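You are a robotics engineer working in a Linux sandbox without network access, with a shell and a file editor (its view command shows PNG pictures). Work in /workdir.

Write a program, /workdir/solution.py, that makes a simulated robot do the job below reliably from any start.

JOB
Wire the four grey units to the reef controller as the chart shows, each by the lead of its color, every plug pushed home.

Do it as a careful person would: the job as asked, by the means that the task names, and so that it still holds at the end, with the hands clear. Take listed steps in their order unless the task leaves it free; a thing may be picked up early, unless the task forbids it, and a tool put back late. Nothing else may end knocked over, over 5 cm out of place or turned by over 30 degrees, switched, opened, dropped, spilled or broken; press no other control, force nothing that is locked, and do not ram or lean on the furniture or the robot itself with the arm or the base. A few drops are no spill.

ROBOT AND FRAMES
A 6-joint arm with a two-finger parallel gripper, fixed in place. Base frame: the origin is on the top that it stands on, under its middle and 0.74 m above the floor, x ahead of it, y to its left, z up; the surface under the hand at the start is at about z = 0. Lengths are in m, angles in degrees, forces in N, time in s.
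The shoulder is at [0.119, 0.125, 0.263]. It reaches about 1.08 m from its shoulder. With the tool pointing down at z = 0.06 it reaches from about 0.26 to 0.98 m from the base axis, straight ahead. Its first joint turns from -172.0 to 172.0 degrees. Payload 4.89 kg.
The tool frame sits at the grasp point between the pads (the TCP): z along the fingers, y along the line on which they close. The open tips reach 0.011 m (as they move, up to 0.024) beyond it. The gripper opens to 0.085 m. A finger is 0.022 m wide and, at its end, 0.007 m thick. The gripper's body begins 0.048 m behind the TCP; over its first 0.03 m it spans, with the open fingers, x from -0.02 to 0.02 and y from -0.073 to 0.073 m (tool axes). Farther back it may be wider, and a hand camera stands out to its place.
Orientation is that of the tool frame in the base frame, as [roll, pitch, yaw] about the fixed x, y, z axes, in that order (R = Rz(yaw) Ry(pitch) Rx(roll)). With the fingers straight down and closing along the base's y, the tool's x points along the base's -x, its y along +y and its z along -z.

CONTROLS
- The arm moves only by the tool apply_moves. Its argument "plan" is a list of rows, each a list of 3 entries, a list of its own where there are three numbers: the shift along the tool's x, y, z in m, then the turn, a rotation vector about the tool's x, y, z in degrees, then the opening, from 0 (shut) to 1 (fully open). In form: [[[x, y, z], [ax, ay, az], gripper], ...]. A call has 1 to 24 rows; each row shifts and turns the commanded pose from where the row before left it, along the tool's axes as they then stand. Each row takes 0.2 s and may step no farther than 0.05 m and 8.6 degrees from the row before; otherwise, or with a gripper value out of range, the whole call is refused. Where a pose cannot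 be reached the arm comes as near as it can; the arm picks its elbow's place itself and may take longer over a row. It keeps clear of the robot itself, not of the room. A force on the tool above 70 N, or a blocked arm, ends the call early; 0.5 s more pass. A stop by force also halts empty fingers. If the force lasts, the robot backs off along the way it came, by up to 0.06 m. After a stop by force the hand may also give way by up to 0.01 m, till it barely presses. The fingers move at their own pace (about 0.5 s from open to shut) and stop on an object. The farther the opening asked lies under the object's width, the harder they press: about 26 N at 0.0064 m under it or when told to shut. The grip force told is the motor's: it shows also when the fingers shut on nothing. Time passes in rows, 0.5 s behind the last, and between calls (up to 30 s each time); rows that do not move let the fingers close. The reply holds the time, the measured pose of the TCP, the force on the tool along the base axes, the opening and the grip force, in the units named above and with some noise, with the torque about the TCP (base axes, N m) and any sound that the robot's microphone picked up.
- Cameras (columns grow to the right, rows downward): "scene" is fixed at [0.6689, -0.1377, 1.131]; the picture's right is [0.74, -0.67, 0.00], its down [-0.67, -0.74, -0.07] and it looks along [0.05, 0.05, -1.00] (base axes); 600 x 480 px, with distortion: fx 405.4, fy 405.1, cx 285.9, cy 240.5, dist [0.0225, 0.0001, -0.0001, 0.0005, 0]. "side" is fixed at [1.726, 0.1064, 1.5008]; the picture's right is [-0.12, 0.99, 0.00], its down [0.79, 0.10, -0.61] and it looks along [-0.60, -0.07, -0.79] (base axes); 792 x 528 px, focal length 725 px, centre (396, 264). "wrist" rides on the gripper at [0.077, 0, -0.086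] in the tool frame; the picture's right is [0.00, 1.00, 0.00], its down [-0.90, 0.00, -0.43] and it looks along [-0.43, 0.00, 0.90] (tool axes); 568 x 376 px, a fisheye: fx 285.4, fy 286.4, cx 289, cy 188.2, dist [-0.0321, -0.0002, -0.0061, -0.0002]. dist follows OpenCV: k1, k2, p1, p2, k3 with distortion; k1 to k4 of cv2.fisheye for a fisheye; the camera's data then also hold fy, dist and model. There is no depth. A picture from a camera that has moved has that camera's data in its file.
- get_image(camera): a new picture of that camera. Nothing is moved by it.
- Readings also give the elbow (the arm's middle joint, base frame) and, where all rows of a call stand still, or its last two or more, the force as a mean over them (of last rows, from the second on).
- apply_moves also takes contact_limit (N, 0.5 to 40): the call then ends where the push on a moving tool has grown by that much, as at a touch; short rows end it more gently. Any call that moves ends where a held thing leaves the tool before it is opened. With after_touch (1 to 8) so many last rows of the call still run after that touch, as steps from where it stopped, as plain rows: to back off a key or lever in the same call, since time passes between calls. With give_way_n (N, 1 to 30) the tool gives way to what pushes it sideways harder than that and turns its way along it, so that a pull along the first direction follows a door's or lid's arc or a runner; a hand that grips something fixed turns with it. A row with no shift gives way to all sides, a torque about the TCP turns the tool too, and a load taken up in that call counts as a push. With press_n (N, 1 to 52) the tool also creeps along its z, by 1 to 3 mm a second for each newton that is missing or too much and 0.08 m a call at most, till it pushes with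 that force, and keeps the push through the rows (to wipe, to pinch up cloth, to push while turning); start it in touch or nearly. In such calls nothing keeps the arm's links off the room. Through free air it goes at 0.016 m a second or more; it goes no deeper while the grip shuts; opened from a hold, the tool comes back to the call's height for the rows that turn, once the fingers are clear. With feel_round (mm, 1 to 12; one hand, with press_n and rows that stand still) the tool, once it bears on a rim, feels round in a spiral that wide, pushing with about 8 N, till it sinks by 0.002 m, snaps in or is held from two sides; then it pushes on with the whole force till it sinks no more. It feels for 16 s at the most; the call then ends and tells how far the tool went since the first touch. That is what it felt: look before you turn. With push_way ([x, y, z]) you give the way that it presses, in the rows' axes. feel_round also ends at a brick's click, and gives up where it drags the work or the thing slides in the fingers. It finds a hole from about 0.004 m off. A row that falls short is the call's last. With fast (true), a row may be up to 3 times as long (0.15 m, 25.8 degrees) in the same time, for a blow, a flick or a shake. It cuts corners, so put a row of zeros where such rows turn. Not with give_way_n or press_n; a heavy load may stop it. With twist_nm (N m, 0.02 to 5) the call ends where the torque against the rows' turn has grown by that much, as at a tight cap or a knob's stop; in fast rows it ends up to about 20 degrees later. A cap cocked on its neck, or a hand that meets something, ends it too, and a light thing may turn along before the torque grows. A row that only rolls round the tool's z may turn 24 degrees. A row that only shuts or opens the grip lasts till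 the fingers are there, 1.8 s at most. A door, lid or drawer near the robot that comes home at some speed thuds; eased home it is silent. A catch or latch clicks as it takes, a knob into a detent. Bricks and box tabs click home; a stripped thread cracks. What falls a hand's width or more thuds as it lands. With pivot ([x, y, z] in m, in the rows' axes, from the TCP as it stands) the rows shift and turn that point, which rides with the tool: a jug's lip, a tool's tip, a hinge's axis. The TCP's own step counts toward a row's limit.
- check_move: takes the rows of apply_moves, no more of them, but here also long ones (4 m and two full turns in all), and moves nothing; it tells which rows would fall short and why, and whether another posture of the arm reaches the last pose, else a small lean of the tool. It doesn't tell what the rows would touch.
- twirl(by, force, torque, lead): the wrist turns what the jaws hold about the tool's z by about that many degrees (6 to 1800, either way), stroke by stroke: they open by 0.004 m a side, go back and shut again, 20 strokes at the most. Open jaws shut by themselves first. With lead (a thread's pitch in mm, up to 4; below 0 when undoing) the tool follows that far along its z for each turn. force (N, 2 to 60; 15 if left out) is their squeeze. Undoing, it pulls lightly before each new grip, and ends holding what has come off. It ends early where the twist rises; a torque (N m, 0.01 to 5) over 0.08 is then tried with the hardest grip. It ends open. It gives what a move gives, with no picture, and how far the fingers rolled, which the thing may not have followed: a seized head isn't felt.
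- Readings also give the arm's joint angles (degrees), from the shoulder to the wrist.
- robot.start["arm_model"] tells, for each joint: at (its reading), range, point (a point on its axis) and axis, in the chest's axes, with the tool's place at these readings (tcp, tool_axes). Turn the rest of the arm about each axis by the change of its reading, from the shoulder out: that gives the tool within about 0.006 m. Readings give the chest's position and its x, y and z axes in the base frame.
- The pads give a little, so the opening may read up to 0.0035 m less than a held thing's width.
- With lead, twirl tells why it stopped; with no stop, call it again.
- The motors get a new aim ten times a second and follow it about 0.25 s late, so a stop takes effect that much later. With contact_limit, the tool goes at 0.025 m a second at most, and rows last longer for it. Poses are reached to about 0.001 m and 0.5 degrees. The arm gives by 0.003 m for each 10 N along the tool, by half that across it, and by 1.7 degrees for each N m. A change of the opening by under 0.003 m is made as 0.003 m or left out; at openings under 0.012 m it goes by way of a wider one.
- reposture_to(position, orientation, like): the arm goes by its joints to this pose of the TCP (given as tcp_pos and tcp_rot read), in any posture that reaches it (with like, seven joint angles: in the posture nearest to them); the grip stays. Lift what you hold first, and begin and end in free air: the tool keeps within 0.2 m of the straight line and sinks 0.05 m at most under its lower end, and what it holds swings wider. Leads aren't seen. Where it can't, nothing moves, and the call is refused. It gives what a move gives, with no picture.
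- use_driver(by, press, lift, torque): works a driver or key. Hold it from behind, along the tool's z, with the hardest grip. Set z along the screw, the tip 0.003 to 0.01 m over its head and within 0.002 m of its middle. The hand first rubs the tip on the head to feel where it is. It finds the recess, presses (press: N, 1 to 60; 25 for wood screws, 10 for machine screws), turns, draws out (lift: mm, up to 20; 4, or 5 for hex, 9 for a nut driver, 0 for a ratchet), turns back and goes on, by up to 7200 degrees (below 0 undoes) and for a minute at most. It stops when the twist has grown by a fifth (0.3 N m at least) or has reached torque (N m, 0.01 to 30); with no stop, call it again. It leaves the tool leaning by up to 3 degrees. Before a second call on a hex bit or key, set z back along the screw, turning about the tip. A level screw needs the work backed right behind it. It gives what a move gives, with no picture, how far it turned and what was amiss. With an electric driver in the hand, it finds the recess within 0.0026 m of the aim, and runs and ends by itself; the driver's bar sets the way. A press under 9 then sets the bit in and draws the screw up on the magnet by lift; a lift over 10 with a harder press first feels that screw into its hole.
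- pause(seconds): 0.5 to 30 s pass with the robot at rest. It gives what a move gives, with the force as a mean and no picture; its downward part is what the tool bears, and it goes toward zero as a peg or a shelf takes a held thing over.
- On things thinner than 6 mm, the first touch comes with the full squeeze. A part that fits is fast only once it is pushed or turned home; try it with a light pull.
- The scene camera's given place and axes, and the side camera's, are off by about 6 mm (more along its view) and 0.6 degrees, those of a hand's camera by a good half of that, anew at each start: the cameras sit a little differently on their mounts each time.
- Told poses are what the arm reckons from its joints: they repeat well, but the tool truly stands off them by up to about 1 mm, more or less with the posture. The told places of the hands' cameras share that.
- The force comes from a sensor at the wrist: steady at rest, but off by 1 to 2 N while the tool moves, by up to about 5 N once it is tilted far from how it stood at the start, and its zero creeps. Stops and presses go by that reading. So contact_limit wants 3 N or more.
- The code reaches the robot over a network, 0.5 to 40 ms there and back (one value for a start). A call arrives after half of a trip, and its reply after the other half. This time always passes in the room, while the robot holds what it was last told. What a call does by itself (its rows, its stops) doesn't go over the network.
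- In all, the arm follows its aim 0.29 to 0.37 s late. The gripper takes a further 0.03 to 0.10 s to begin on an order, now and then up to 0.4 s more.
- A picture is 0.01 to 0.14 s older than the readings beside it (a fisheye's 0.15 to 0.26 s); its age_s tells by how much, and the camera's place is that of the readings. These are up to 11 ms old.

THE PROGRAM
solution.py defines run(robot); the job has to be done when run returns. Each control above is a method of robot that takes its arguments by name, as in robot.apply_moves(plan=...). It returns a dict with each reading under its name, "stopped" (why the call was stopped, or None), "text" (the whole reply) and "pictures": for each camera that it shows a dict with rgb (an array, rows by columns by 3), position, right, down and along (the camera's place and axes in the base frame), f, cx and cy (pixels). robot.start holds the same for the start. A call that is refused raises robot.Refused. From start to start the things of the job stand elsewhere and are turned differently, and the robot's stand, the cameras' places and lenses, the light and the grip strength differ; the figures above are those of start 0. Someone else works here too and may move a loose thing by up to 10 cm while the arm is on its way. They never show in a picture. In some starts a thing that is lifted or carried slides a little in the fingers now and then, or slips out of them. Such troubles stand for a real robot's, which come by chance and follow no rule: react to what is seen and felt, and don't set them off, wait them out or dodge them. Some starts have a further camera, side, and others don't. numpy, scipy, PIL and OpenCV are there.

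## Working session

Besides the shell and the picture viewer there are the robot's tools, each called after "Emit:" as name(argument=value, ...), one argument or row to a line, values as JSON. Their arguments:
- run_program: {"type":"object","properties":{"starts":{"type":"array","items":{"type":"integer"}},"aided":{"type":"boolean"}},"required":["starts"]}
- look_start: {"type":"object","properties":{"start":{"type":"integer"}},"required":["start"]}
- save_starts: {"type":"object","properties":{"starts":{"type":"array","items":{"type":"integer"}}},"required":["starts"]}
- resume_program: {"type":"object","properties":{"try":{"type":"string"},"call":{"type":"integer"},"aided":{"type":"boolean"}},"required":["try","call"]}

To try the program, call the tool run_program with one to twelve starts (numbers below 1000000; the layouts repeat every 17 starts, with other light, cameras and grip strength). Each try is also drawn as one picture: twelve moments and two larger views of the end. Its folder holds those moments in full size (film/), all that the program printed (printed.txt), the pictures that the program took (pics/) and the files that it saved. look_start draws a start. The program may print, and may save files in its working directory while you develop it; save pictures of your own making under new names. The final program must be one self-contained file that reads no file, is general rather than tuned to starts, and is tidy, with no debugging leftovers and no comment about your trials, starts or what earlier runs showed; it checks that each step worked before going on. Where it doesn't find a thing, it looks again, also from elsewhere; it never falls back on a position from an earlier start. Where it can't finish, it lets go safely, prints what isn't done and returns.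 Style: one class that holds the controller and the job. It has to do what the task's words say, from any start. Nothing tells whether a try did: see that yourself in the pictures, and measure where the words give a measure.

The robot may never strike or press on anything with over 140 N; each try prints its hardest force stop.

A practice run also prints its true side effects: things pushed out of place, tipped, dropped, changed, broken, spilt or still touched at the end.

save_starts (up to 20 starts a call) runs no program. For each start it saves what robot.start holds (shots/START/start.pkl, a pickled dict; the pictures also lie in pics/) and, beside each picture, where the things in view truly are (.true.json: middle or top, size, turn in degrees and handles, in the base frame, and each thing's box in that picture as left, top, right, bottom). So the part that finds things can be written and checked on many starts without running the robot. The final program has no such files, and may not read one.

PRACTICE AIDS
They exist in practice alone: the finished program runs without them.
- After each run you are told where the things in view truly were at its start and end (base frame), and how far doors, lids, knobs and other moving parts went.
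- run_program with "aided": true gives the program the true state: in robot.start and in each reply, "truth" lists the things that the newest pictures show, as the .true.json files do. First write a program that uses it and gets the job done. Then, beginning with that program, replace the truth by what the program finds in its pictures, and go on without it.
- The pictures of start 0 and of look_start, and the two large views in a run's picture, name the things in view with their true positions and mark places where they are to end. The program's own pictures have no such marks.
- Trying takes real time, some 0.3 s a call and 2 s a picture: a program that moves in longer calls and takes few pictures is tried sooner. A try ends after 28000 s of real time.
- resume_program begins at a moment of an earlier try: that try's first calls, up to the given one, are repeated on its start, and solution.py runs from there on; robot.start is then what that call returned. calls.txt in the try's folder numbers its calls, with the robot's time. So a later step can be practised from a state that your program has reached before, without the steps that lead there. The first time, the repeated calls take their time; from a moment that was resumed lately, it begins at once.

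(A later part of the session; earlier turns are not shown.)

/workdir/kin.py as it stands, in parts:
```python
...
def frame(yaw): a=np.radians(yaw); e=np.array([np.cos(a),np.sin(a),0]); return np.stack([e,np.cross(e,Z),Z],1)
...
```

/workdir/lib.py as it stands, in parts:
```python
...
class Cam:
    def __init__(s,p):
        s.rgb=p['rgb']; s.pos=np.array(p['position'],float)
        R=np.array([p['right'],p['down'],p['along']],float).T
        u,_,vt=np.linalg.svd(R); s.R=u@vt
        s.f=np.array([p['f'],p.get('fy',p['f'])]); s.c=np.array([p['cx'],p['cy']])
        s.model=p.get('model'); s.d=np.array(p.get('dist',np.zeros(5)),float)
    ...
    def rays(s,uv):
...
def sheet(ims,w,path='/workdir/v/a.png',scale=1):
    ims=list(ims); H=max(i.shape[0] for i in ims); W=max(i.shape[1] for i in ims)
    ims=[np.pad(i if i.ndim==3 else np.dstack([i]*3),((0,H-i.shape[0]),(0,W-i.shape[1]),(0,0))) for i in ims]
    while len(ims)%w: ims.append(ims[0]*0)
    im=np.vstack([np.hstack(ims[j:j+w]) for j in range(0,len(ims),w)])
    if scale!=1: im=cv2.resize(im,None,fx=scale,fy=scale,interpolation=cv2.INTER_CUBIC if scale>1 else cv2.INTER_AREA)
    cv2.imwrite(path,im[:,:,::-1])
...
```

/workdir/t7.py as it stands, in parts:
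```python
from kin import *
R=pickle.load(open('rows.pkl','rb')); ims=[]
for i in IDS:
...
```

View /workdir/v/a.png

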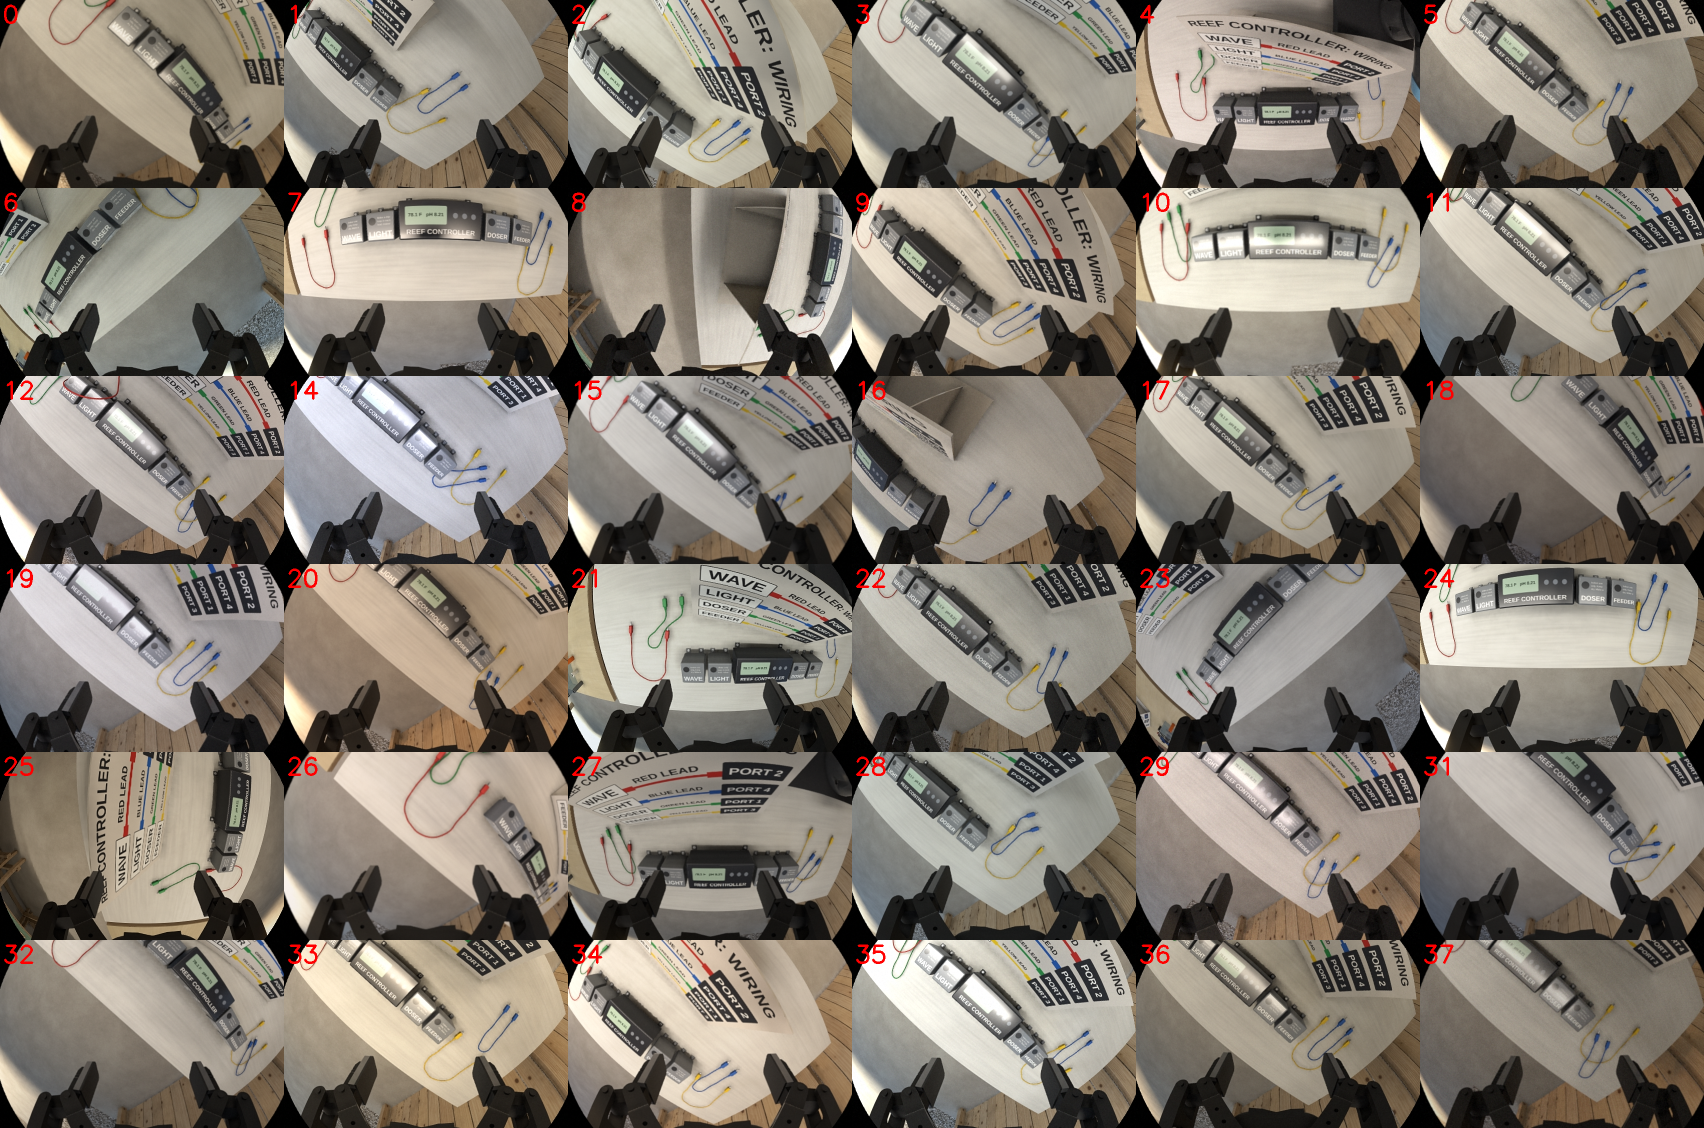

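```bash
cd /workdir; cat > base.py <<'EOF'
import numpy as np, cv2, pickle
from scipy.spatial.transform import Rotation as Rot
np.set_printoptions(precision=4,suppress=True,linewidth=200)
def tool(heading,pitch=0,roll=0):
    h=np.radians(heading); x=np.array([np.cos(h),np.sin(h),0]); z=np.array([0,0,-1.])
    R=np.stack([x,np.cross(z,x),z],1)
    return R@Rot.from_euler('XY',[roll,pitch],degrees=True).as_matrix()
class B:
    def __init__(s,robot):
        s.r=robot; s.take(robot.start); s.g=s.last['gripper_width']/0.085; s.g=min(s.g,1); s.pics=[]
    def take(s,o):
        s.last=o; s.p=np.array(o['tcp_pos']); s.R=Rot.from_euler('xyz',o['tcp_rot'],degrees=True).as_matrix(); return o
    def go(s,p,R=None,g=None,step=0.04,hold=1,ramp=1,**kw):
        R=s.R if R is None else R; p=np.array(p,float)
        if g is not None: s.g=g
        p0,R0=s.p,s.R
        rv=Rot.from_matrix(R0.T@R).as_rotvec()
        n=int(max(1,np.ceil(np.linalg.norm(p-p0)/step),np.ceil(np.degrees(np.linalg.norm(rv))/8)))
        w=np.convolve(np.ones(n)/n,np.ones(ramp)/ramp); t=np.r_[0,np.cumsum(w)]
        rows=[]
        for i in range(len(w)):
            Ri=R0@Rot.from_rotvec(rv*t[i]).as_matrix()
            rows.append([(Ri.T@(p-p0)*w[i]).tolist(),np.degrees(rv*w[i]).tolist(),s.g])
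        rows+=[[[0,0,0],[0,0,0],s.g]]*hold
        for k in range(0,len(rows),24):
            o=s.take(s.r.apply_moves(plan=rows[k:k+24],**kw))
            if o['stopped']: break
        print('go',p,'err',(s.p-p)*1000,np.degrees(Rot.from_matrix(R.T@s.R).as_rotvec()),o['stopped'],o['contact_force'],o['gripper_width'],o['clock'])
        return o
    def pic(s,c='wrist'):
        o=s.r.get_image(camera=c); s.pics.append((c,o['pictures'][c],s.p,s.R)); return o
EOF
cat base.py > solution.py; cat >> solution.py <<'EOF'
def run(robot):
    b=B(robot); b.g=0
    a=np.radians(44.95); C=np.array([0.5726,-0.0635,0]); e=np.array([np.cos(a),np.sin(a),0]); Z=np.array([0,0,1.]); n=np.cross(e,Z); F=np.stack([e,n,Z],1)
    def snap(k):
        o=b.pic('side'); print('   ',k,' | '.join(f"{t['name'][:1]} {np.round((np.array(t['centre'])-C)@F,3)} y{t['yaw']-45:.0f} t{t['tilt']}" for t in o['truth'] if 'lead' not in t['name'] and t['name'][0] in 'g'))
    R=tool(135)
    for gap,mode in [(0.1,0),(0.2,0),(0.2,1),(0.2,2),(-0.1,0),(-0.2,0)]:
        s0=-0.063
        b.go(C+F@[s0+gap,0.0,0.43],R,step=0.03,ramp=6)
        b.go(C+F@[s0+gap,0.0,0.37],R,step=0.02,ramp=3)
        if mode==0:
            b.go(C+F@[s0+gap*0.4,0.02,0.28],R,step=0.02)
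            b.go(C+F@[s0,0.035,0.12],R,step=0.02)
        if mode==1:
            b.go(C+F@[s0+gap-0.05,0.035,0.09],R,step=0.02)
            b.go(C+F@[s0,0.035,0.09],R,step=0.02)
        if mode==2:
            b.go(C+F@[s0,0.0,0.24],R,step=0.02)
            b.go(C+F@[s0,0.035,0.12],R,step=0.02)
        snap((gap,mode))
        b.go(C+F@[s0,0.03,0.061],R,step=0.02); snap((gap,mode))
    pickle.dump(b.pics,open('pics1.pkl','wb'))
EOF
grep -n " 40.2 s" runs/005_start1/calls.txt
```

```text
33:33 40.2 s apply_moves
34:34 40.2 s get_image
```

Emit:
resume_program(
  try="005_start1",
  call=34,
  aided=true,
)

```text
start 1: the program ran to its end; ended at 118 s after 42 calls; force stops 0; side effects: rc green a is still touched; picture: runs/007_start1/film.png
truly, at the start (base frame, m): red control lead middle [0.261, -0.325, 0.004]; red plug middle [0.134, -0.256, 0.007], turned 31.0 degrees; red plug middle [0.253, -0.183, 0.007], turned 31.0 degrees; blue control lead middle [0.739, 0.282, 0.003]; blue plug middle [0.648, 0.349, 0.007], turned 39.0 degrees; blue plug middle [0.69, 0.384, 0.007], turned 39.0 degrees; green control lead middle [0.363, -0.341, 0.003]; green plug middle [0.26, -0.301, 0.007], turned 55.0 degrees; green plug middle [0.291, -0.257, 0.007], turned 55.0 degrees; yellow control lead middle [0.827, 0.168, 0.003]; yellow plug middle [0.706, 0.244, 0.007], turned 28.0 degrees; yellow plug middle [0.829, 0.311, 0.007], turned 28.0 degrees; wiring chart middle [0.346, 0.081, 0.133], turned 42.0 degrees
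truly, at the end (base frame, m): red control lead middle [0.311, -0.354, 0.003]; red plug middle [0.165, -0.269, 0.007], turned 43.0 degrees; blue control lead middle [0.739, 0.282, 0.003]; blue plug middle [0.648, 0.349, 0.007], turned 39.0 degrees; blue plug middle [0.69, 0.384, 0.007], turned 39.0 degrees; green control lead middle [0.601, -0.224, 0.011]; green plug middle [0.552, -0.132, 0.042], turned 45.0 degrees; green plug middle [0.497, -0.283, 0.007], turned 124.0 degrees; yellow control lead middle [0.827, 0.168, 0.003]; yellow plug middle [0.706, 0.244, 0.007], turned 28.0 degrees; yellow plug middle [0.829, 0.311, 0.007], turned 28.0 degrees; wiring chart middle [0.448, 0.183, 0.133], turned 48.0 degrees
, 1) g [-0.063  0.04   0.072] y0 t93 | g [0.146 0.071 0.007] y-49 t90
go [ 0.5492 -0.1292  0.061 ] err [-0.3081 -0.0595  0.    ] [-0.2003 -0.1997 -0.2003] None [-0.3, -0.6, -0.6] 0.0129 78.5
    (0.2, 1) g [-0.063  0.034  0.042] y0 t92 | g [0.146 0.07  0.007] y-51 t90
go [0.6696 0.0333 0.43  ] err [ 2.3419  0.0109 -0.7   ] [-0.0997  0.2002 -0.1998] None [0.1, -0.4, -0.8] 0.0129 83.4
go [0.6696 0.0333 0.37  ] err [-0.6581  0.1109  0.2   ] [ 0.5005 -0.1987  0.3009] None [0.3, -0.1, -0.2] 0.0129 85.2
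go [ 0.528 -0.108  0.24 ] err [ 0.1866  0.0088 -1.4   ] [-0.0998  0.1002 -0.1999] None [-0.5, 0.2, -0.5] 0.0129 88.4
go [ 0.5527 -0.1328  0.12  ] err [0.0595 0.0792 0.5   ] [-0.0998  0.1002 -0.1999] None [0.4, 0.4, 0.3] 0.0129 90.7
    (0.2, 2) g [-0.062  0.039  0.102] y0 t93 | g [0.113 0.095 0.008] y100 t90
go [ 0.5492 -0.1292  0.061 ] err [ 0.3919 -0.1595  0.2   ] [ 0.0005 -0.2     0.3   ] None [-0.3, 0.0, 0.1] 0.0129 92.1
    (0.2, 2) g [-0.062  0.035  0.043] y0 t92 | g [0.112 0.099 0.007] y99 t90
go [ 0.4572 -0.1787  0.43  ] err [ 1.3589 -1.0422  0.5   ] [-0.1999  0.1002 -0.0998] None [0.3, 0.0, -0.9] 0.0129 96.6
go [ 0.4572 -0.1787  0.37  ] err [-0.5411 -0.5422 -0.4   ] [ 0.3003  0.1995 -0.2005] None [0.0, 0.0, -0.1] 0.0129 98.6
go [ 0.5138 -0.1504  0.28  ] err [ 0.3657  0.4229 -0.1   ] [-0.0002 -0.2    -0.1   ] None [-0.2, 0.1, 0.3] 0.0129 100.7
go [ 0.5527 -0.1328  0.12  ] err [-0.2405  0.4792 -0.2   ] [ 0.1003 -0.0997  0.4001] None [0.2, 0.4, -0.5] 0.0129 103.3
    (-0.1, 0) g [-0.062  0.039  0.101] y0 t96 | g [-0.141  0.073  0.009] y74 t90
go [ 0.5492 -0.1292  0.061 ] err [0.2919 0.5405 0.1   ] [-0.2998  0.2003 -0.0995] None [0.7, 0.3, -0.1] 0.0129 104.8
    (-0.1, 0) g [-0.062  0.035  0.042] y0 t96 | g [-0.144  0.076  0.007] y74 t90
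go [ 0.3865 -0.2493  0.43  ] err [ 0.6313 -0.0933  0.3   ] [-0.   0.  -0.1] None [0.2, 0.2, -0.6] 0.0129 109.6
go [ 0.3865 -0.2493  0.37  ] err [-0.2687 -0.0933 -0.3   ] [-0.   0.  -0.1] None [-0.1, 0.1, -0.3] 0.0129 111.7
go [ 0.4855 -0.1787  0.28  ] err [-0.2253 -0.4175  0.2   ] [-0.   0.  -0.1] None [0.0, -0.2, -0.1] 0.0129 114.1
go [ 0.5527 -0.1328  0.12  ] err [ 0.4595 -0.4208 -0.3   ] [0.0997 0.1003 0.3999] None [0.0, 0.0, -0.3] 0.0129 116.7
    (-0.2, 0) g [-0.063  0.04   0.1  ] y0 t96 | g [-0.229  0.097  0.009] y85 t90
go [ 0.5492 -0.1292  0.061 ] err [-0.4081 -0.2595 -0.1   ] [ 0.1001  0.0999 -0.1001] None [0.4, -0.1, 0.0] 0.0129 118.2
    (-0.2, 0) g [-0.063  0.034  0.042] y0 t96 | g [-0.209  0.102  0.007] y79 t90
```

```bash
cd /workdir; grep -E "^   " runs/006_start1/printed.txt; python3 -c "
from lib import *
P=pickle.load(open('runs/006_start1/pics1.pkl','rb'))
S=[p[1]['rgb'] for p in P if p[0]=='side']; print(len(S))
sheet([s[180:450,200:580] for s in S[1::2]],3,scale=1.3)
"
```

```text
grep: runs/006_start1/printed.txt: No such file or directory
Traceback (most recent call last):
  File "<string>", line 3, in <module>
    P=pickle.load(open('runs/006_start1/pics1.pkl','rb'))
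                  ~~~~^^^^^^^^^^^^^^^^^^^^^^^^^^^^^^^^^^
FileNotFoundError: [Errno 2] No such file or directory: 'runs/006_start1/pics1.pkl'
```

View /workdir/v/a.png

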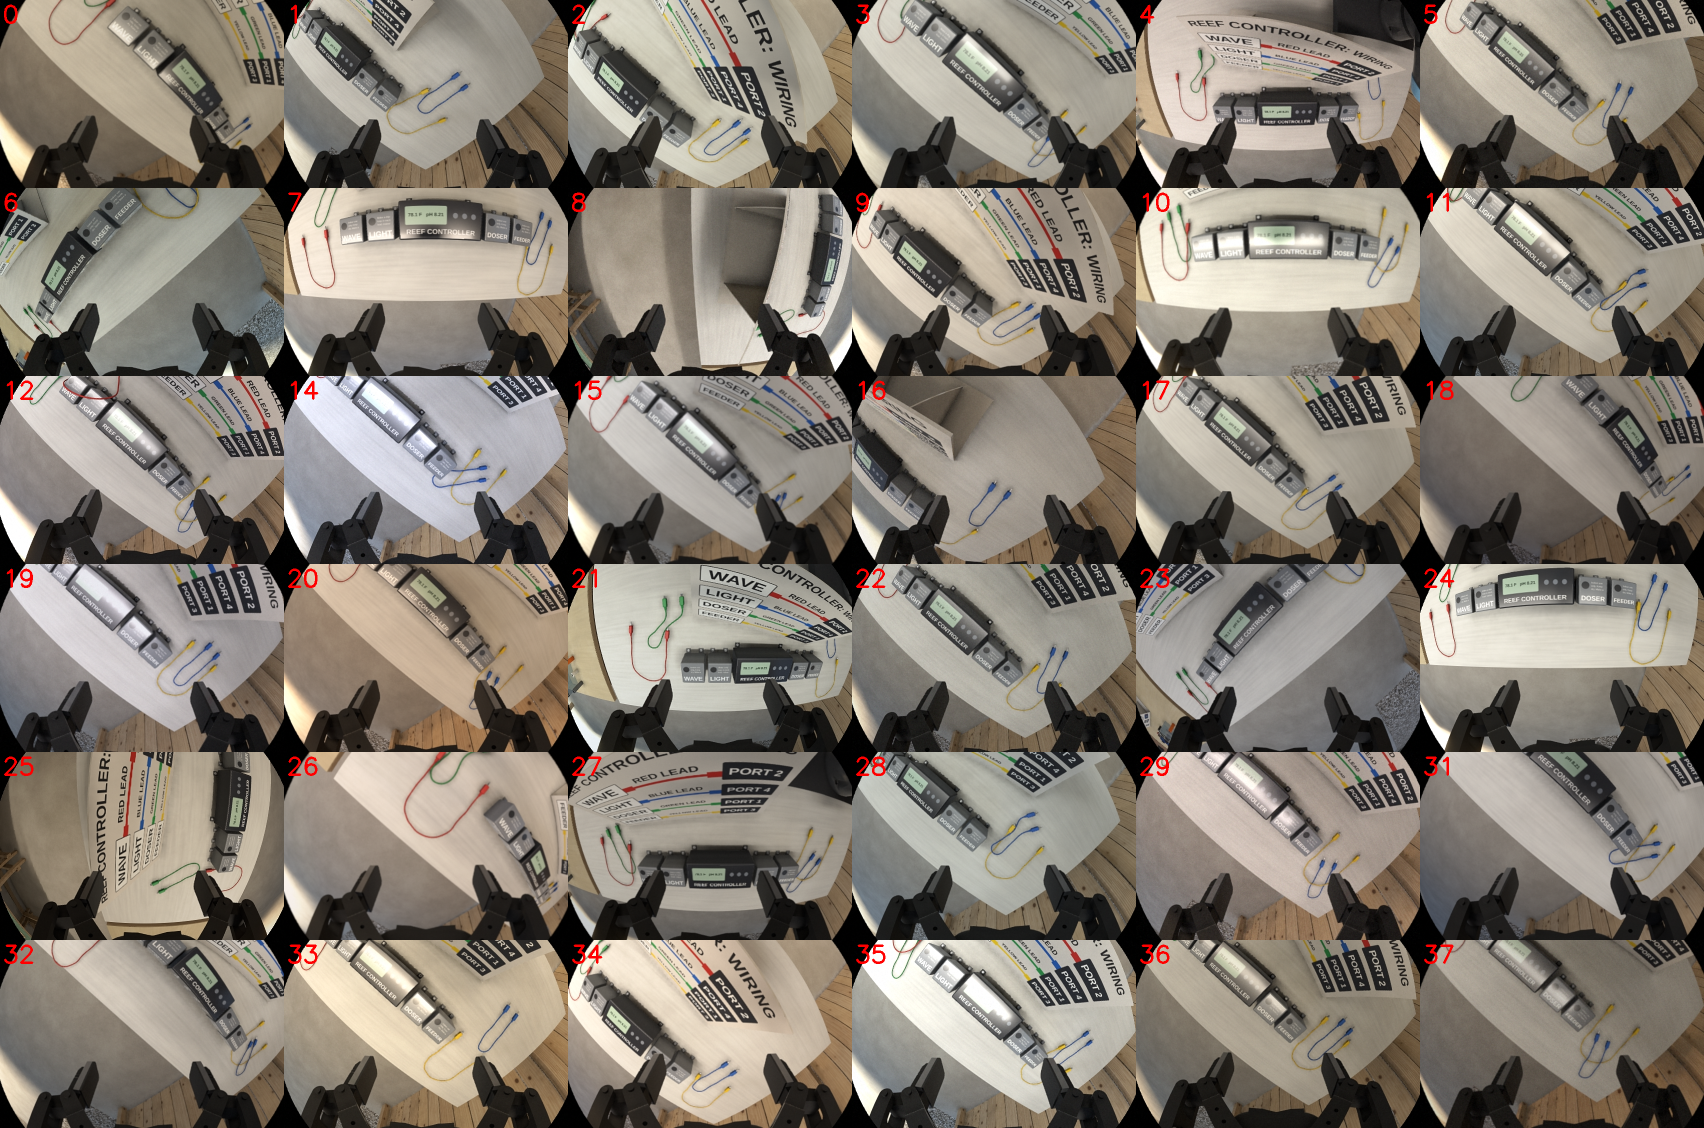

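```bash
cd /workdir; rm v/a.png; grep -E "^   " runs/007_start1/printed.txt | head -5; python3 -c "
from lib import *
P=pickle.load(open('runs/007_start1/pics1.pkl','rb'))
S=[p[1]['rgb'] for p in P if p[0]=='side']; print(len(S))
sheet([s[180:450,200:580] for s in S[1::2]],3,scale=1.3)
"
```

```text
    (0.1, 0) g [-0.061  0.039  0.101] y0 t92 | g [0.043 0.099 0.008] y-64 t90
    (0.1, 0) g [-0.064  0.035  0.043] y0 t92 | g [0.039 0.096 0.007] y-46 t90
    (0.2, 0) g [-0.063  0.04   0.102] y0 t92 | g [0.133 0.087 0.007] y-164 t88
    (0.2, 0) g [-0.062  0.033  0.042] y0 t92 | g [0.123 0.085 0.007] y-52 t90
    (0.2, 1) g [-0.063  0.04   0.072] y0 t93 | g [0.146 0.071 0.007] y-49 t90
12
```

View /workdir/v/a.png

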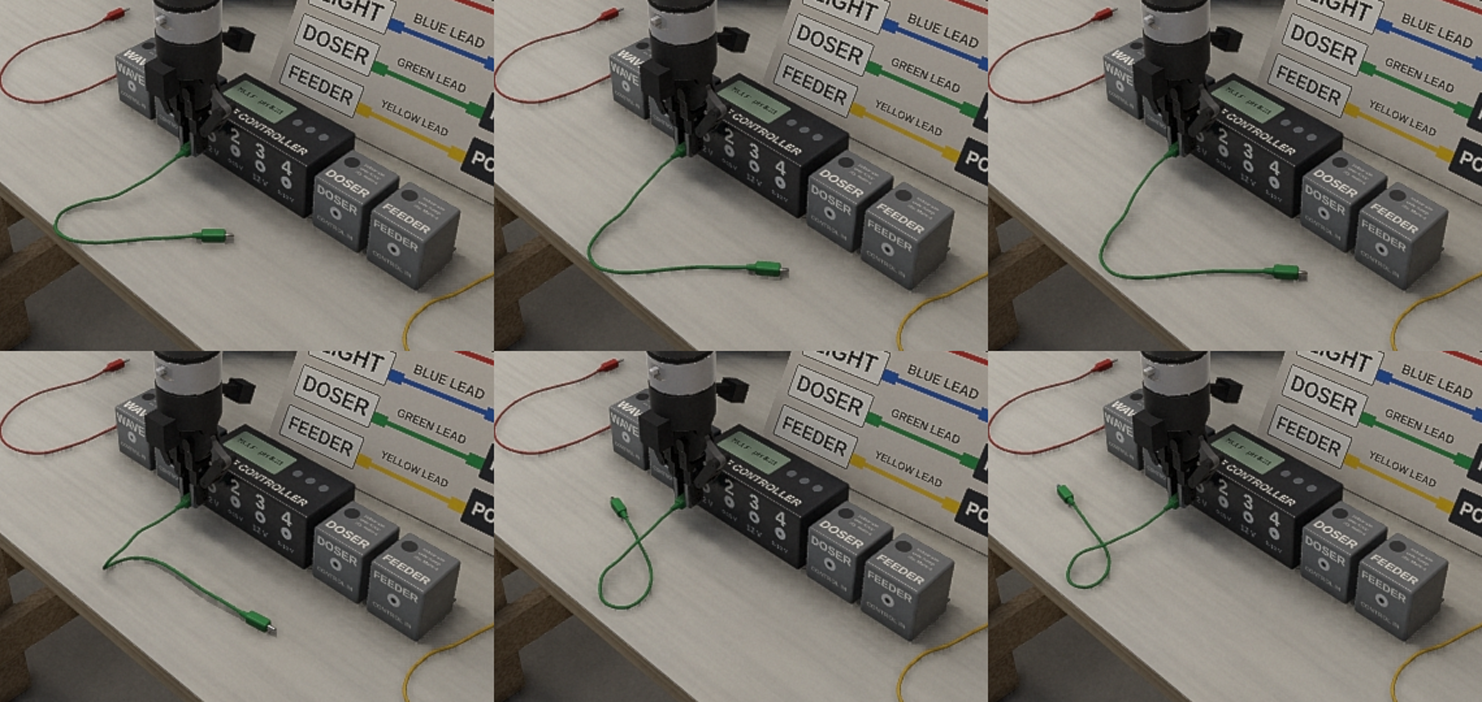

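```bash
mkdir -p /workdir/src; cd /workdir
cat > src/a_head.py <<'EOF'
"""Wires the four grey units to the reef controller as the chart shows.

A place is (x, y, yaw) on the table. The frames of the row of housings and of
the chart have x to the right as seen from their front, y inward and z up.
A pose of the hand is (x, y, z, heading, pitch, roll): the heading is that of
the tool's x (the camera's side, where a held plug's pin points), and pitch and
roll lean the fingers away from straight down. Metres and degrees throughout.
"""
from itertools import product
from types import SimpleNamespace

import cv2
import numpy as np
from scipy import ndimage
from scipy.optimize import least_squares, linear_sum_assignment
from scipy.spatial import cKDTree
from scipy.spatial.transform import Rotation

UP = np.array([0.0, 0.0, 1.0])
FLIP = np.diag([1.0, -1.0, -1.0])
FULL_OPENING = 0.085
PLUG_OPENING = 0.023

SOCKETS = np.array([[x, 0.0, 0.042] for x in
                    (-0.218, -0.138, -0.063, -0.021, 0.021, 0.063, 0.138, 0.218)])
UNITS, PORTS = (0, 1, 6, 7), (2, 3, 4, 5)
RING_RADIUS = 0.008

BODY = np.array([0.014, 0.0065, 0.0065])  # half sizes of a plug's body
RELIEF_END = 0.024                        # behind the body's middle
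PIN = {"red": 0.014, "blue": 0.014, "green": 0.0095, "yellow": 0.0095}
HUE = {"red": 2.0, "yellow": 50.0, "green": 135.0, "blue": 220.0}

CHART_LEAN = 30.0
CHART_FOOT = np.array([0.21, 0.0965])     # half sizes
CHART_HEIGHT = 0.30                       # along the board


# ---------------------------------------------------------------- geometry

def turn(yaw):
    return Rotation.from_euler("z", yaw, degrees=True).as_matrix()


def wrap(angle):
    return (angle + 180.0) % 360.0 - 180.0


def norm(vectors):
    return np.linalg.norm(vectors, axis=-1)


def grid(*axes):
    """Every combination of the given values, one to a row."""
    return np.stack(np.meshgrid(*axes, indexing="ij"), -1).reshape(-1, len(axes)).astype(float)


def to_base(place, points):
    return np.asarray(points, float) @ turn(place[2]).T + [place[0], place[1], 0.0]


def to_local(place, points):
    return (np.asarray(points, float) - [place[0], place[1], 0.0]) @ turn(place[2])


def axes_of(poses):
    """The tool's axes, as columns, of one pose or many."""
    angles = np.asarray(poses, float)[..., [3, 5, 4]] * [1, 1, -1]
    return Rotation.from_euler("ZXY", angles, degrees=True).as_matrix() @ FLIP


def shifted(pose, offset):
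    return np.r_[pose[:3] + offset, pose[3:]]


def box(place, centre, half, lean=0.0):
    tilt = Rotation.from_euler("x", -lean, degrees=True).as_matrix()
    return to_base(place, centre), turn(place[2]) @ tilt, np.array(half, float)


def gap_to(balls, boxes):
    """The least distance of each set of balls (x, y, z, radius) from the boxes."""
    gap = np.full(balls.shape[:-2], 1.0)
    for centre, axes, half in boxes:
        beyond = np.abs((balls[..., :3] - centre) @ axes) - half
        distance = norm(np.maximum(beyond, 0)) + np.minimum(beyond.max(-1), 0)
        gap = np.minimum(gap, (distance - balls[..., 3]).min(-1))
    return gap


def ray_range(origin, rays, boxes, grow=0.0):
    """How far each ray goes before it meets a box; infinite if it meets none."""
    reach = np.full(rays.shape[:-1], np.inf)
    for centre, axes, half in boxes:
        start, way = (origin - centre) @ axes, rays @ axes + 1e-12
        first, second = (-half - grow - start) / way, (half + grow - start) / way
        enter, leave = np.minimum(first, second).max(-1), np.maximum(first, second).min(-1)
        reach = np.where((enter < leave) & (enter > 0), np.minimum(reach, enter), reach)
    return reach


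def on_board(across, height):
    """Points of the chart's printed face, in the chart's frame."""
    lean = np.radians(CHART_LEAN)
    return np.stack(np.broadcast_arrays(across, height * np.sin(lean) - CHART_FOOT[1],
                                        height * np.cos(lean) + 0.003), -1)


def row_boxes(place):
    return [box(place, [0, 0.036, 0.038], [0.252, 0.034, 0.038]),
            box(place, [0, 0.046, 0.041], [0.091, 0.044, 0.041])]


def chart_boxes(place):
    return [box(place, on_board(0.0, CHART_HEIGHT / 2), [0.21, 0.003, 0.153], CHART_LEAN),
            box(place, [0, 0.035, 0.04], [0.14, 0.06, 0.04]),
            box(place, [0, 0.025, 0.12], [0.14, 0.035, 0.04])]


# ----------------------------------------------------------------- cameras

def make_view(picture, mount=(0.0,) * 6):
    """A picture with its camera; mount corrects the told place and axes."""
    left, _, right = np.linalg.svd(np.array([picture[k] for k in ("right", "down", "along")]).T)
    told = left @ right
    return SimpleNamespace(
        rgb=np.ascontiguousarray(picture["rgb"]),
        origin=np.array(picture["position"], float) + told @ mount[:3],
        axes=told @ Rotation.from_rotvec(mount[3:]).as_matrix(),
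        focal=np.array([picture["f"], picture.get("fy", picture["f"])]),
        centre=np.array([picture["cx"], picture["cy"]]),
        dist=np.array(picture.get("dist", np.zeros(5)), float),
        fisheye=picture.get("model") == "fisheye")


def fisheye_stretch(view, angle):
    return np.polyval(np.r_[view.dist[3::-1], 1.0], angle ** 2)


def project(view, points):
    seen = (np.asarray(points, float) - view.origin) @ view.axes
    radius = norm(seen[..., :2]) + 1e-12
    angle = np.minimum(np.arctan2(radius, seen[..., 2]), 1.4)
    if view.fisheye:
        spread = angle * fisheye_stretch(view, angle)
    else:
        spread = np.tan(angle)
        spread = spread * np.polyval([view.dist[1], view.dist[0], 1.0], np.minimum(spread, 1.5) ** 2)
    return seen[..., :2] * (spread / radius)[..., None] * view.focal + view.centre


def rays_of(view, pixels):
    """Unit rays through pixels of the hand's fisheye camera."""
    flat = (np.asarray(pixels, float) - view.centre) / view.focal
    angle = spread = norm(flat) + 1e-12
    for _ in range(8):
        angle = np.minimum(spread / fisheye_stretch(view, angle), 1.4)
    return np.concatenate([flat * (np.sin(angle) / spread)[..., None],
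                           np.cos(angle)[..., None]], -1) @ view.axes.T


def in_picture(view, pixels, border=0):
    size = np.array(view.rgb.shape[1::-1])
    inside = ((pixels >= border) & (pixels <= size - 1 - border)).all(-1)
    if view.fisheye:
        inside &= norm(pixels - view.centre) < size[0] / 2 - border
    return inside


def shades_at(view, points, blur=0.0):
    """Brightness at a 2-D array of points; colours count as dark."""
    shade = view.rgb.min(2).astype(np.float32)
    if blur:
        shade = cv2.GaussianBlur(shade, (0, 0), blur)
    pixels = project(view, points).astype(np.float32)
    values = cv2.remap(shade, pixels[..., 0], pixels[..., 1], cv2.INTER_LINEAR)
    return np.where(in_picture(view, pixels), values, np.median(shade))


def standardised(values):
    values = values - values.mean(-1, keepdims=True)
    return values / (norm(values)[..., None] + 1e-6)


# ------------------------------------------- the housings and the chart

def row_pattern(step):
    """Points on the tops of the housings and on the table round them, with their shades."""
    x, y = grid(np.arange(-0.25, 0.251, step), np.arange(0.006, 0.09, step)).T

    def patch(left, right, near, far):
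        return (x > left) & (x < right) & (y > near) & (y < far)

    shade = np.full(x.shape, 0.15)
    shade[patch(-0.076, 0.076, 0.012, 0.024)] = 0.45
    shade[patch(-0.078, 0.0115, 0.034, 0.077)] = 0.65
    for middle in SOCKETS[UNITS, 0]:
        shade[patch(middle - 0.034, middle + 0.034, 0, 0.07)] = 0.42
        shade[patch(middle - 0.028, middle + 0.028, 0.01, 0.024)] = 0.6
        shade[np.hypot(x - middle + 0.02, y - 0.049) < 0.009] = 0.2
    controller = np.abs(x) < 0.091
    on_top = controller | (y < 0.07)
    table = grid(np.arange(-0.25, 0.251, step * 1.5), [-0.05, 0.14], [0.0])
    points = np.c_[x, y, np.where(controller, 0.082, 0.076)][on_top]
    return np.vstack([points, table]), np.r_[shade[on_top], np.full(len(table), 0.7)]


def chart_lines():
    """Heights along the board of the chart's four lines, from the top."""
    return 0.2165 - 0.0585 * np.arange(4)


def chart_pattern(step):
    """Points on the chart, with their shades: dark port boxes and coloured bars."""
    across, height = grid(np.arange(-0.2, 0.205, step), np.arange(0.01, 0.255, step / 1.5)).T
    shade = np.full(across.shape, 0.7)
    for line in chart_lines():
        shade[(np.abs(across + 0.131) < 0.04) & (np.abs(height - line) < 0.009)] = 0.45
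        shade[(np.abs(across - 0.012) < 0.085) & (np.abs(height - line + 0.006) < 0.005)] = 0.2
        shade[(np.abs(across - 0.143) < 0.047) & (np.abs(height - line) < 0.0225)] = 0.15
    return on_board(across, height), shade


def search_pattern(views, pattern, low, high, yaws):
    """The places between two corners where a pattern matches the views, best first."""
    points, shades = pattern
    cell, rim = 0.01, 32
    xs, ys = (np.arange(a - rim * cell, b + rim * cell, cell) for a, b in zip(low, high))
    wide, deep = len(xs) - 2 * rim, len(ys) - 2 * rim
    weights = standardised(shades).astype(np.float32)
    total = np.zeros((len(yaws), wide, deep))
    for view in views:
        layers = {}
        for z in np.unique(points[:, 2]):
            plane = grid(xs, ys, [z]).reshape(len(xs), len(ys), 3)
            layers[z] = np.sqrt(shades_at(view, plane, 1.3)).astype(np.float32)
        for index, yaw in enumerate(yaws):
            cells = np.round(points @ turn(yaw).T / cell).astype(int) + rim
            match, mean, power = np.zeros((3, wide, deep), np.float32)
            for (i, j, _), z, weight in zip(cells, points[:, 2], weights):
                part = layers[z][i:i + wide, j:j + deep]
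                match += weight * part
                mean += part
                power += part * part
            match /= np.sqrt(np.maximum(power - mean ** 2 / len(points), 0) + 0.2 * len(points))
            total[index] += np.maximum(ndimage.maximum_filter(match, 2), 0) ** 3
    places = []
    for _ in range(6):
        index, i, j = np.unravel_index(total.argmax(), total.shape)
        places.append(np.array([xs[i + rim], ys[j + rim], yaws[index]]))
        total[np.abs(wrap(yaws - yaws[index])) < 15, max(i - 3, 0):i + 4, max(j - 3, 0):j + 4] = -1
    return places


def refine_pattern(view, pattern, place):
    """The best place near the given one, and its correlation with the view."""
    points, shades = pattern
    steps = grid(*[(0, -1, 1)] * 3)
    for size in (0.008, 0.008, 0.004, 0.004, 0.002, 0.002, 0.001):
        places = place + steps * [size, size, size * 250]
        seen = shades_at(view, np.array([to_base(p, points) for p in places]), 0.6 + size * 150)
        scores = standardised(np.sqrt(seen)) @ standardised(shades)
        place = places[scores.argmax()]
    return scores.max(), place


def find_ring(view, row, socket, reach):
    """The pixel of the socket's ring if it shows within reach of its place, else None."""
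    cell = 0.00025
    half = int(1.35 * RING_RADIUS / cell)
    offsets = np.arange(-half - int(reach / cell), half + int(reach / cell) + 1) * cell
    face = grid(offsets, [0.0], offsets).reshape(len(offsets), -1, 3)
    inner = slice(len(offsets) // 2 - half, len(offsets) // 2 + half + 1)
    radius = norm(face[inner, inner])
    ring = cv2.GaussianBlur(((radius < RING_RADIUS) & (radius > 0.003)).astype(np.float32), (0, 0), 3)
    seen = shades_at(view, to_base(row, face + socket)).astype(np.float32)
    match = cv2.matchTemplate(seen, ring, cv2.TM_CCOEFF_NORMED)
    i, j = np.unravel_index(match.argmax(), match.shape)
    pixel = project(view, to_base(row, socket + face[i + half, j + half]))
    return pixel if match[i, j] > 0.8 and in_picture(view, pixel, 15) else None


def lettering(view, points, dark):
    """The print on a patch of points, cut to its outline and scaled to a standard size."""
    ink = cv2.GaussianBlur(shades_at(view, points).astype(np.float32), (0, 0), 1.0) * (-1 if dark else 1)
    ink -= cv2.morphologyEx(ink, cv2.MORPH_OPEN, np.ones((21, 21)))
    marked = ink > 0.5 * np.percentile(ink, 97)
    rows, columns = (np.flatnonzero(marked.sum(axis) > 1) for axis in (1, 0))
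    if len(rows) and len(columns):
        ink = ink[rows[0]:rows[-1] + 1, columns[0]:columns[-1] + 1]
    return standardised(cv2.GaussianBlur(cv2.resize(ink, (32, 64)), (0, 0), 1.3).ravel())

EOF
cat > t8.py <<'EOF'
import sys,time; sys.path.insert(0,'src')
from a_head import *
import lib,os,pickle
R=pickle.load(open('rows.pkl','rb'))
ids=sorted(int(d) for d in os.listdir('shots') if os.path.exists(f'shots/{d}/start.pkl'))
for i in ids[int(sys.argv[1])::2]:
    t=time.time(); s=lib.start(i); views=[make_view(s['pictures'][k]) for k in ['scene','wrist']]
    pl=search_pattern(views,row_pattern(0.011),(-0.2,-0.9),(1.0,0.9),np.arange(0,360,4.))
    pat=row_pattern(0.004); sc=np.array([[refine_pattern(v,pat,p)[0] for v in views] for p in pl])
    good=[bool(norm((p-R[i%17])[:2])<0.04 and abs(wrap(p[2]-R[i%17][2]))<8) for p in pl]
    k=good.index(True) if any(good) else -1
    print(i,k,sc[k].round(2),'others',sc[~np.array(good)].max(0).round(2),good[(np.maximum(sc,0)**3).sum(1).argmax()],round(time.time()-t,1))
EOF
export OMP_NUM_THREADS=1 OPENBLAS_NUM_THREADS=1; python3 t8.py 0 > /tmp/a & python3 t8.py 1 > /tmp/b; wait; paste /tmp/a /tmp/b
```

```text
0 0 [0.8 0.7] others [0.51 0.48] True 2.7	1 0 [0.91 0.78] others [0.66 0.61] True 2.7
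2 0 [0.89 0.64] others [0.66 0.51] True 2.7	3 0 [0.89 0.66] others [0.66 0.52] True 2.7
4 0 [0.86 0.71] others [0.65 0.53] True 2.7	5 0 [0.91 0.75] others [0.62 0.52] True 2.6
6 0 [0.88 0.9 ] others [0.65 0.62] True 2.6	7 0 [0.54 0.72] others [0.48 0.57] True 2.7
8 0 [0.91 0.72] others [0.47 0.55] True 2.7	9 0 [0.91 0.82] others [0.65 0.57] True 2.7
10 0 [0.78 0.48] others [0.41 0.48] True 2.7	11 0 [0.9  0.53] others [0.33 0.47] True 2.7
12 -1 [0.48 0.39] others [0.51 0.43] False 2.7	14 0 [0.91 0.52] others [0.64 0.47] True 2.7
15 0 [0.85 0.61] others [0.51 0.48] True 2.7	16 0 [0.89 0.67] others [0.67 0.51] True 2.7
17 0 [0.92 0.75] others [0.68 0.52] True 2.7	18 0 [0.71 0.9 ] others [0.55 0.61] True 2.7
19 0 [0.9  0.43] others [0.66 0.47] True 2.7	20 0 [0.58 0.68] others [0.38 0.48] True 2.7
21 0 [0.88 0.73] others [0.68 0.57] True 2.6	22 0 [0.9  0.75] others [0.66 0.52] True 2.6
23 0 [0.45 0.81] others [0.42 0.46] True 2.7	24 0 [0.72 0.76] others [0.59 0.59] True 2.7
25 0 [0.91 0.79] others [0.65 0.58] True 2.7	26 0 [0.83 0.78] others [0.48 0.57] True 2.7
27 0 [0.91 0.65] others [0.67 0.49] True 2.7	28 0 [0.91 0.82] others [0.63 0.59] True 2.7
29 0 [0.78 0.45] others [0.51 0.4 ] True 2.6	31 0 [0.73 0.71] others [0.59 0.53] True 2.6
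32 0 [0.68 0.87] others [0.5  0.62] True 2.7	33 0 [0.9  0.49] others [0.61 0.46] True 2.7
34 0 [0.91 0.66] others [0.64 0.5 ] True 2.7	35 0 [0.82 0.56] others [0.35 0.51] True 2.7
36 0 [0.89 0.45] others [0.49 0.49] True 2.7	37 0 [0.88 0.39] others [0.65 0.48] True 2.7
```

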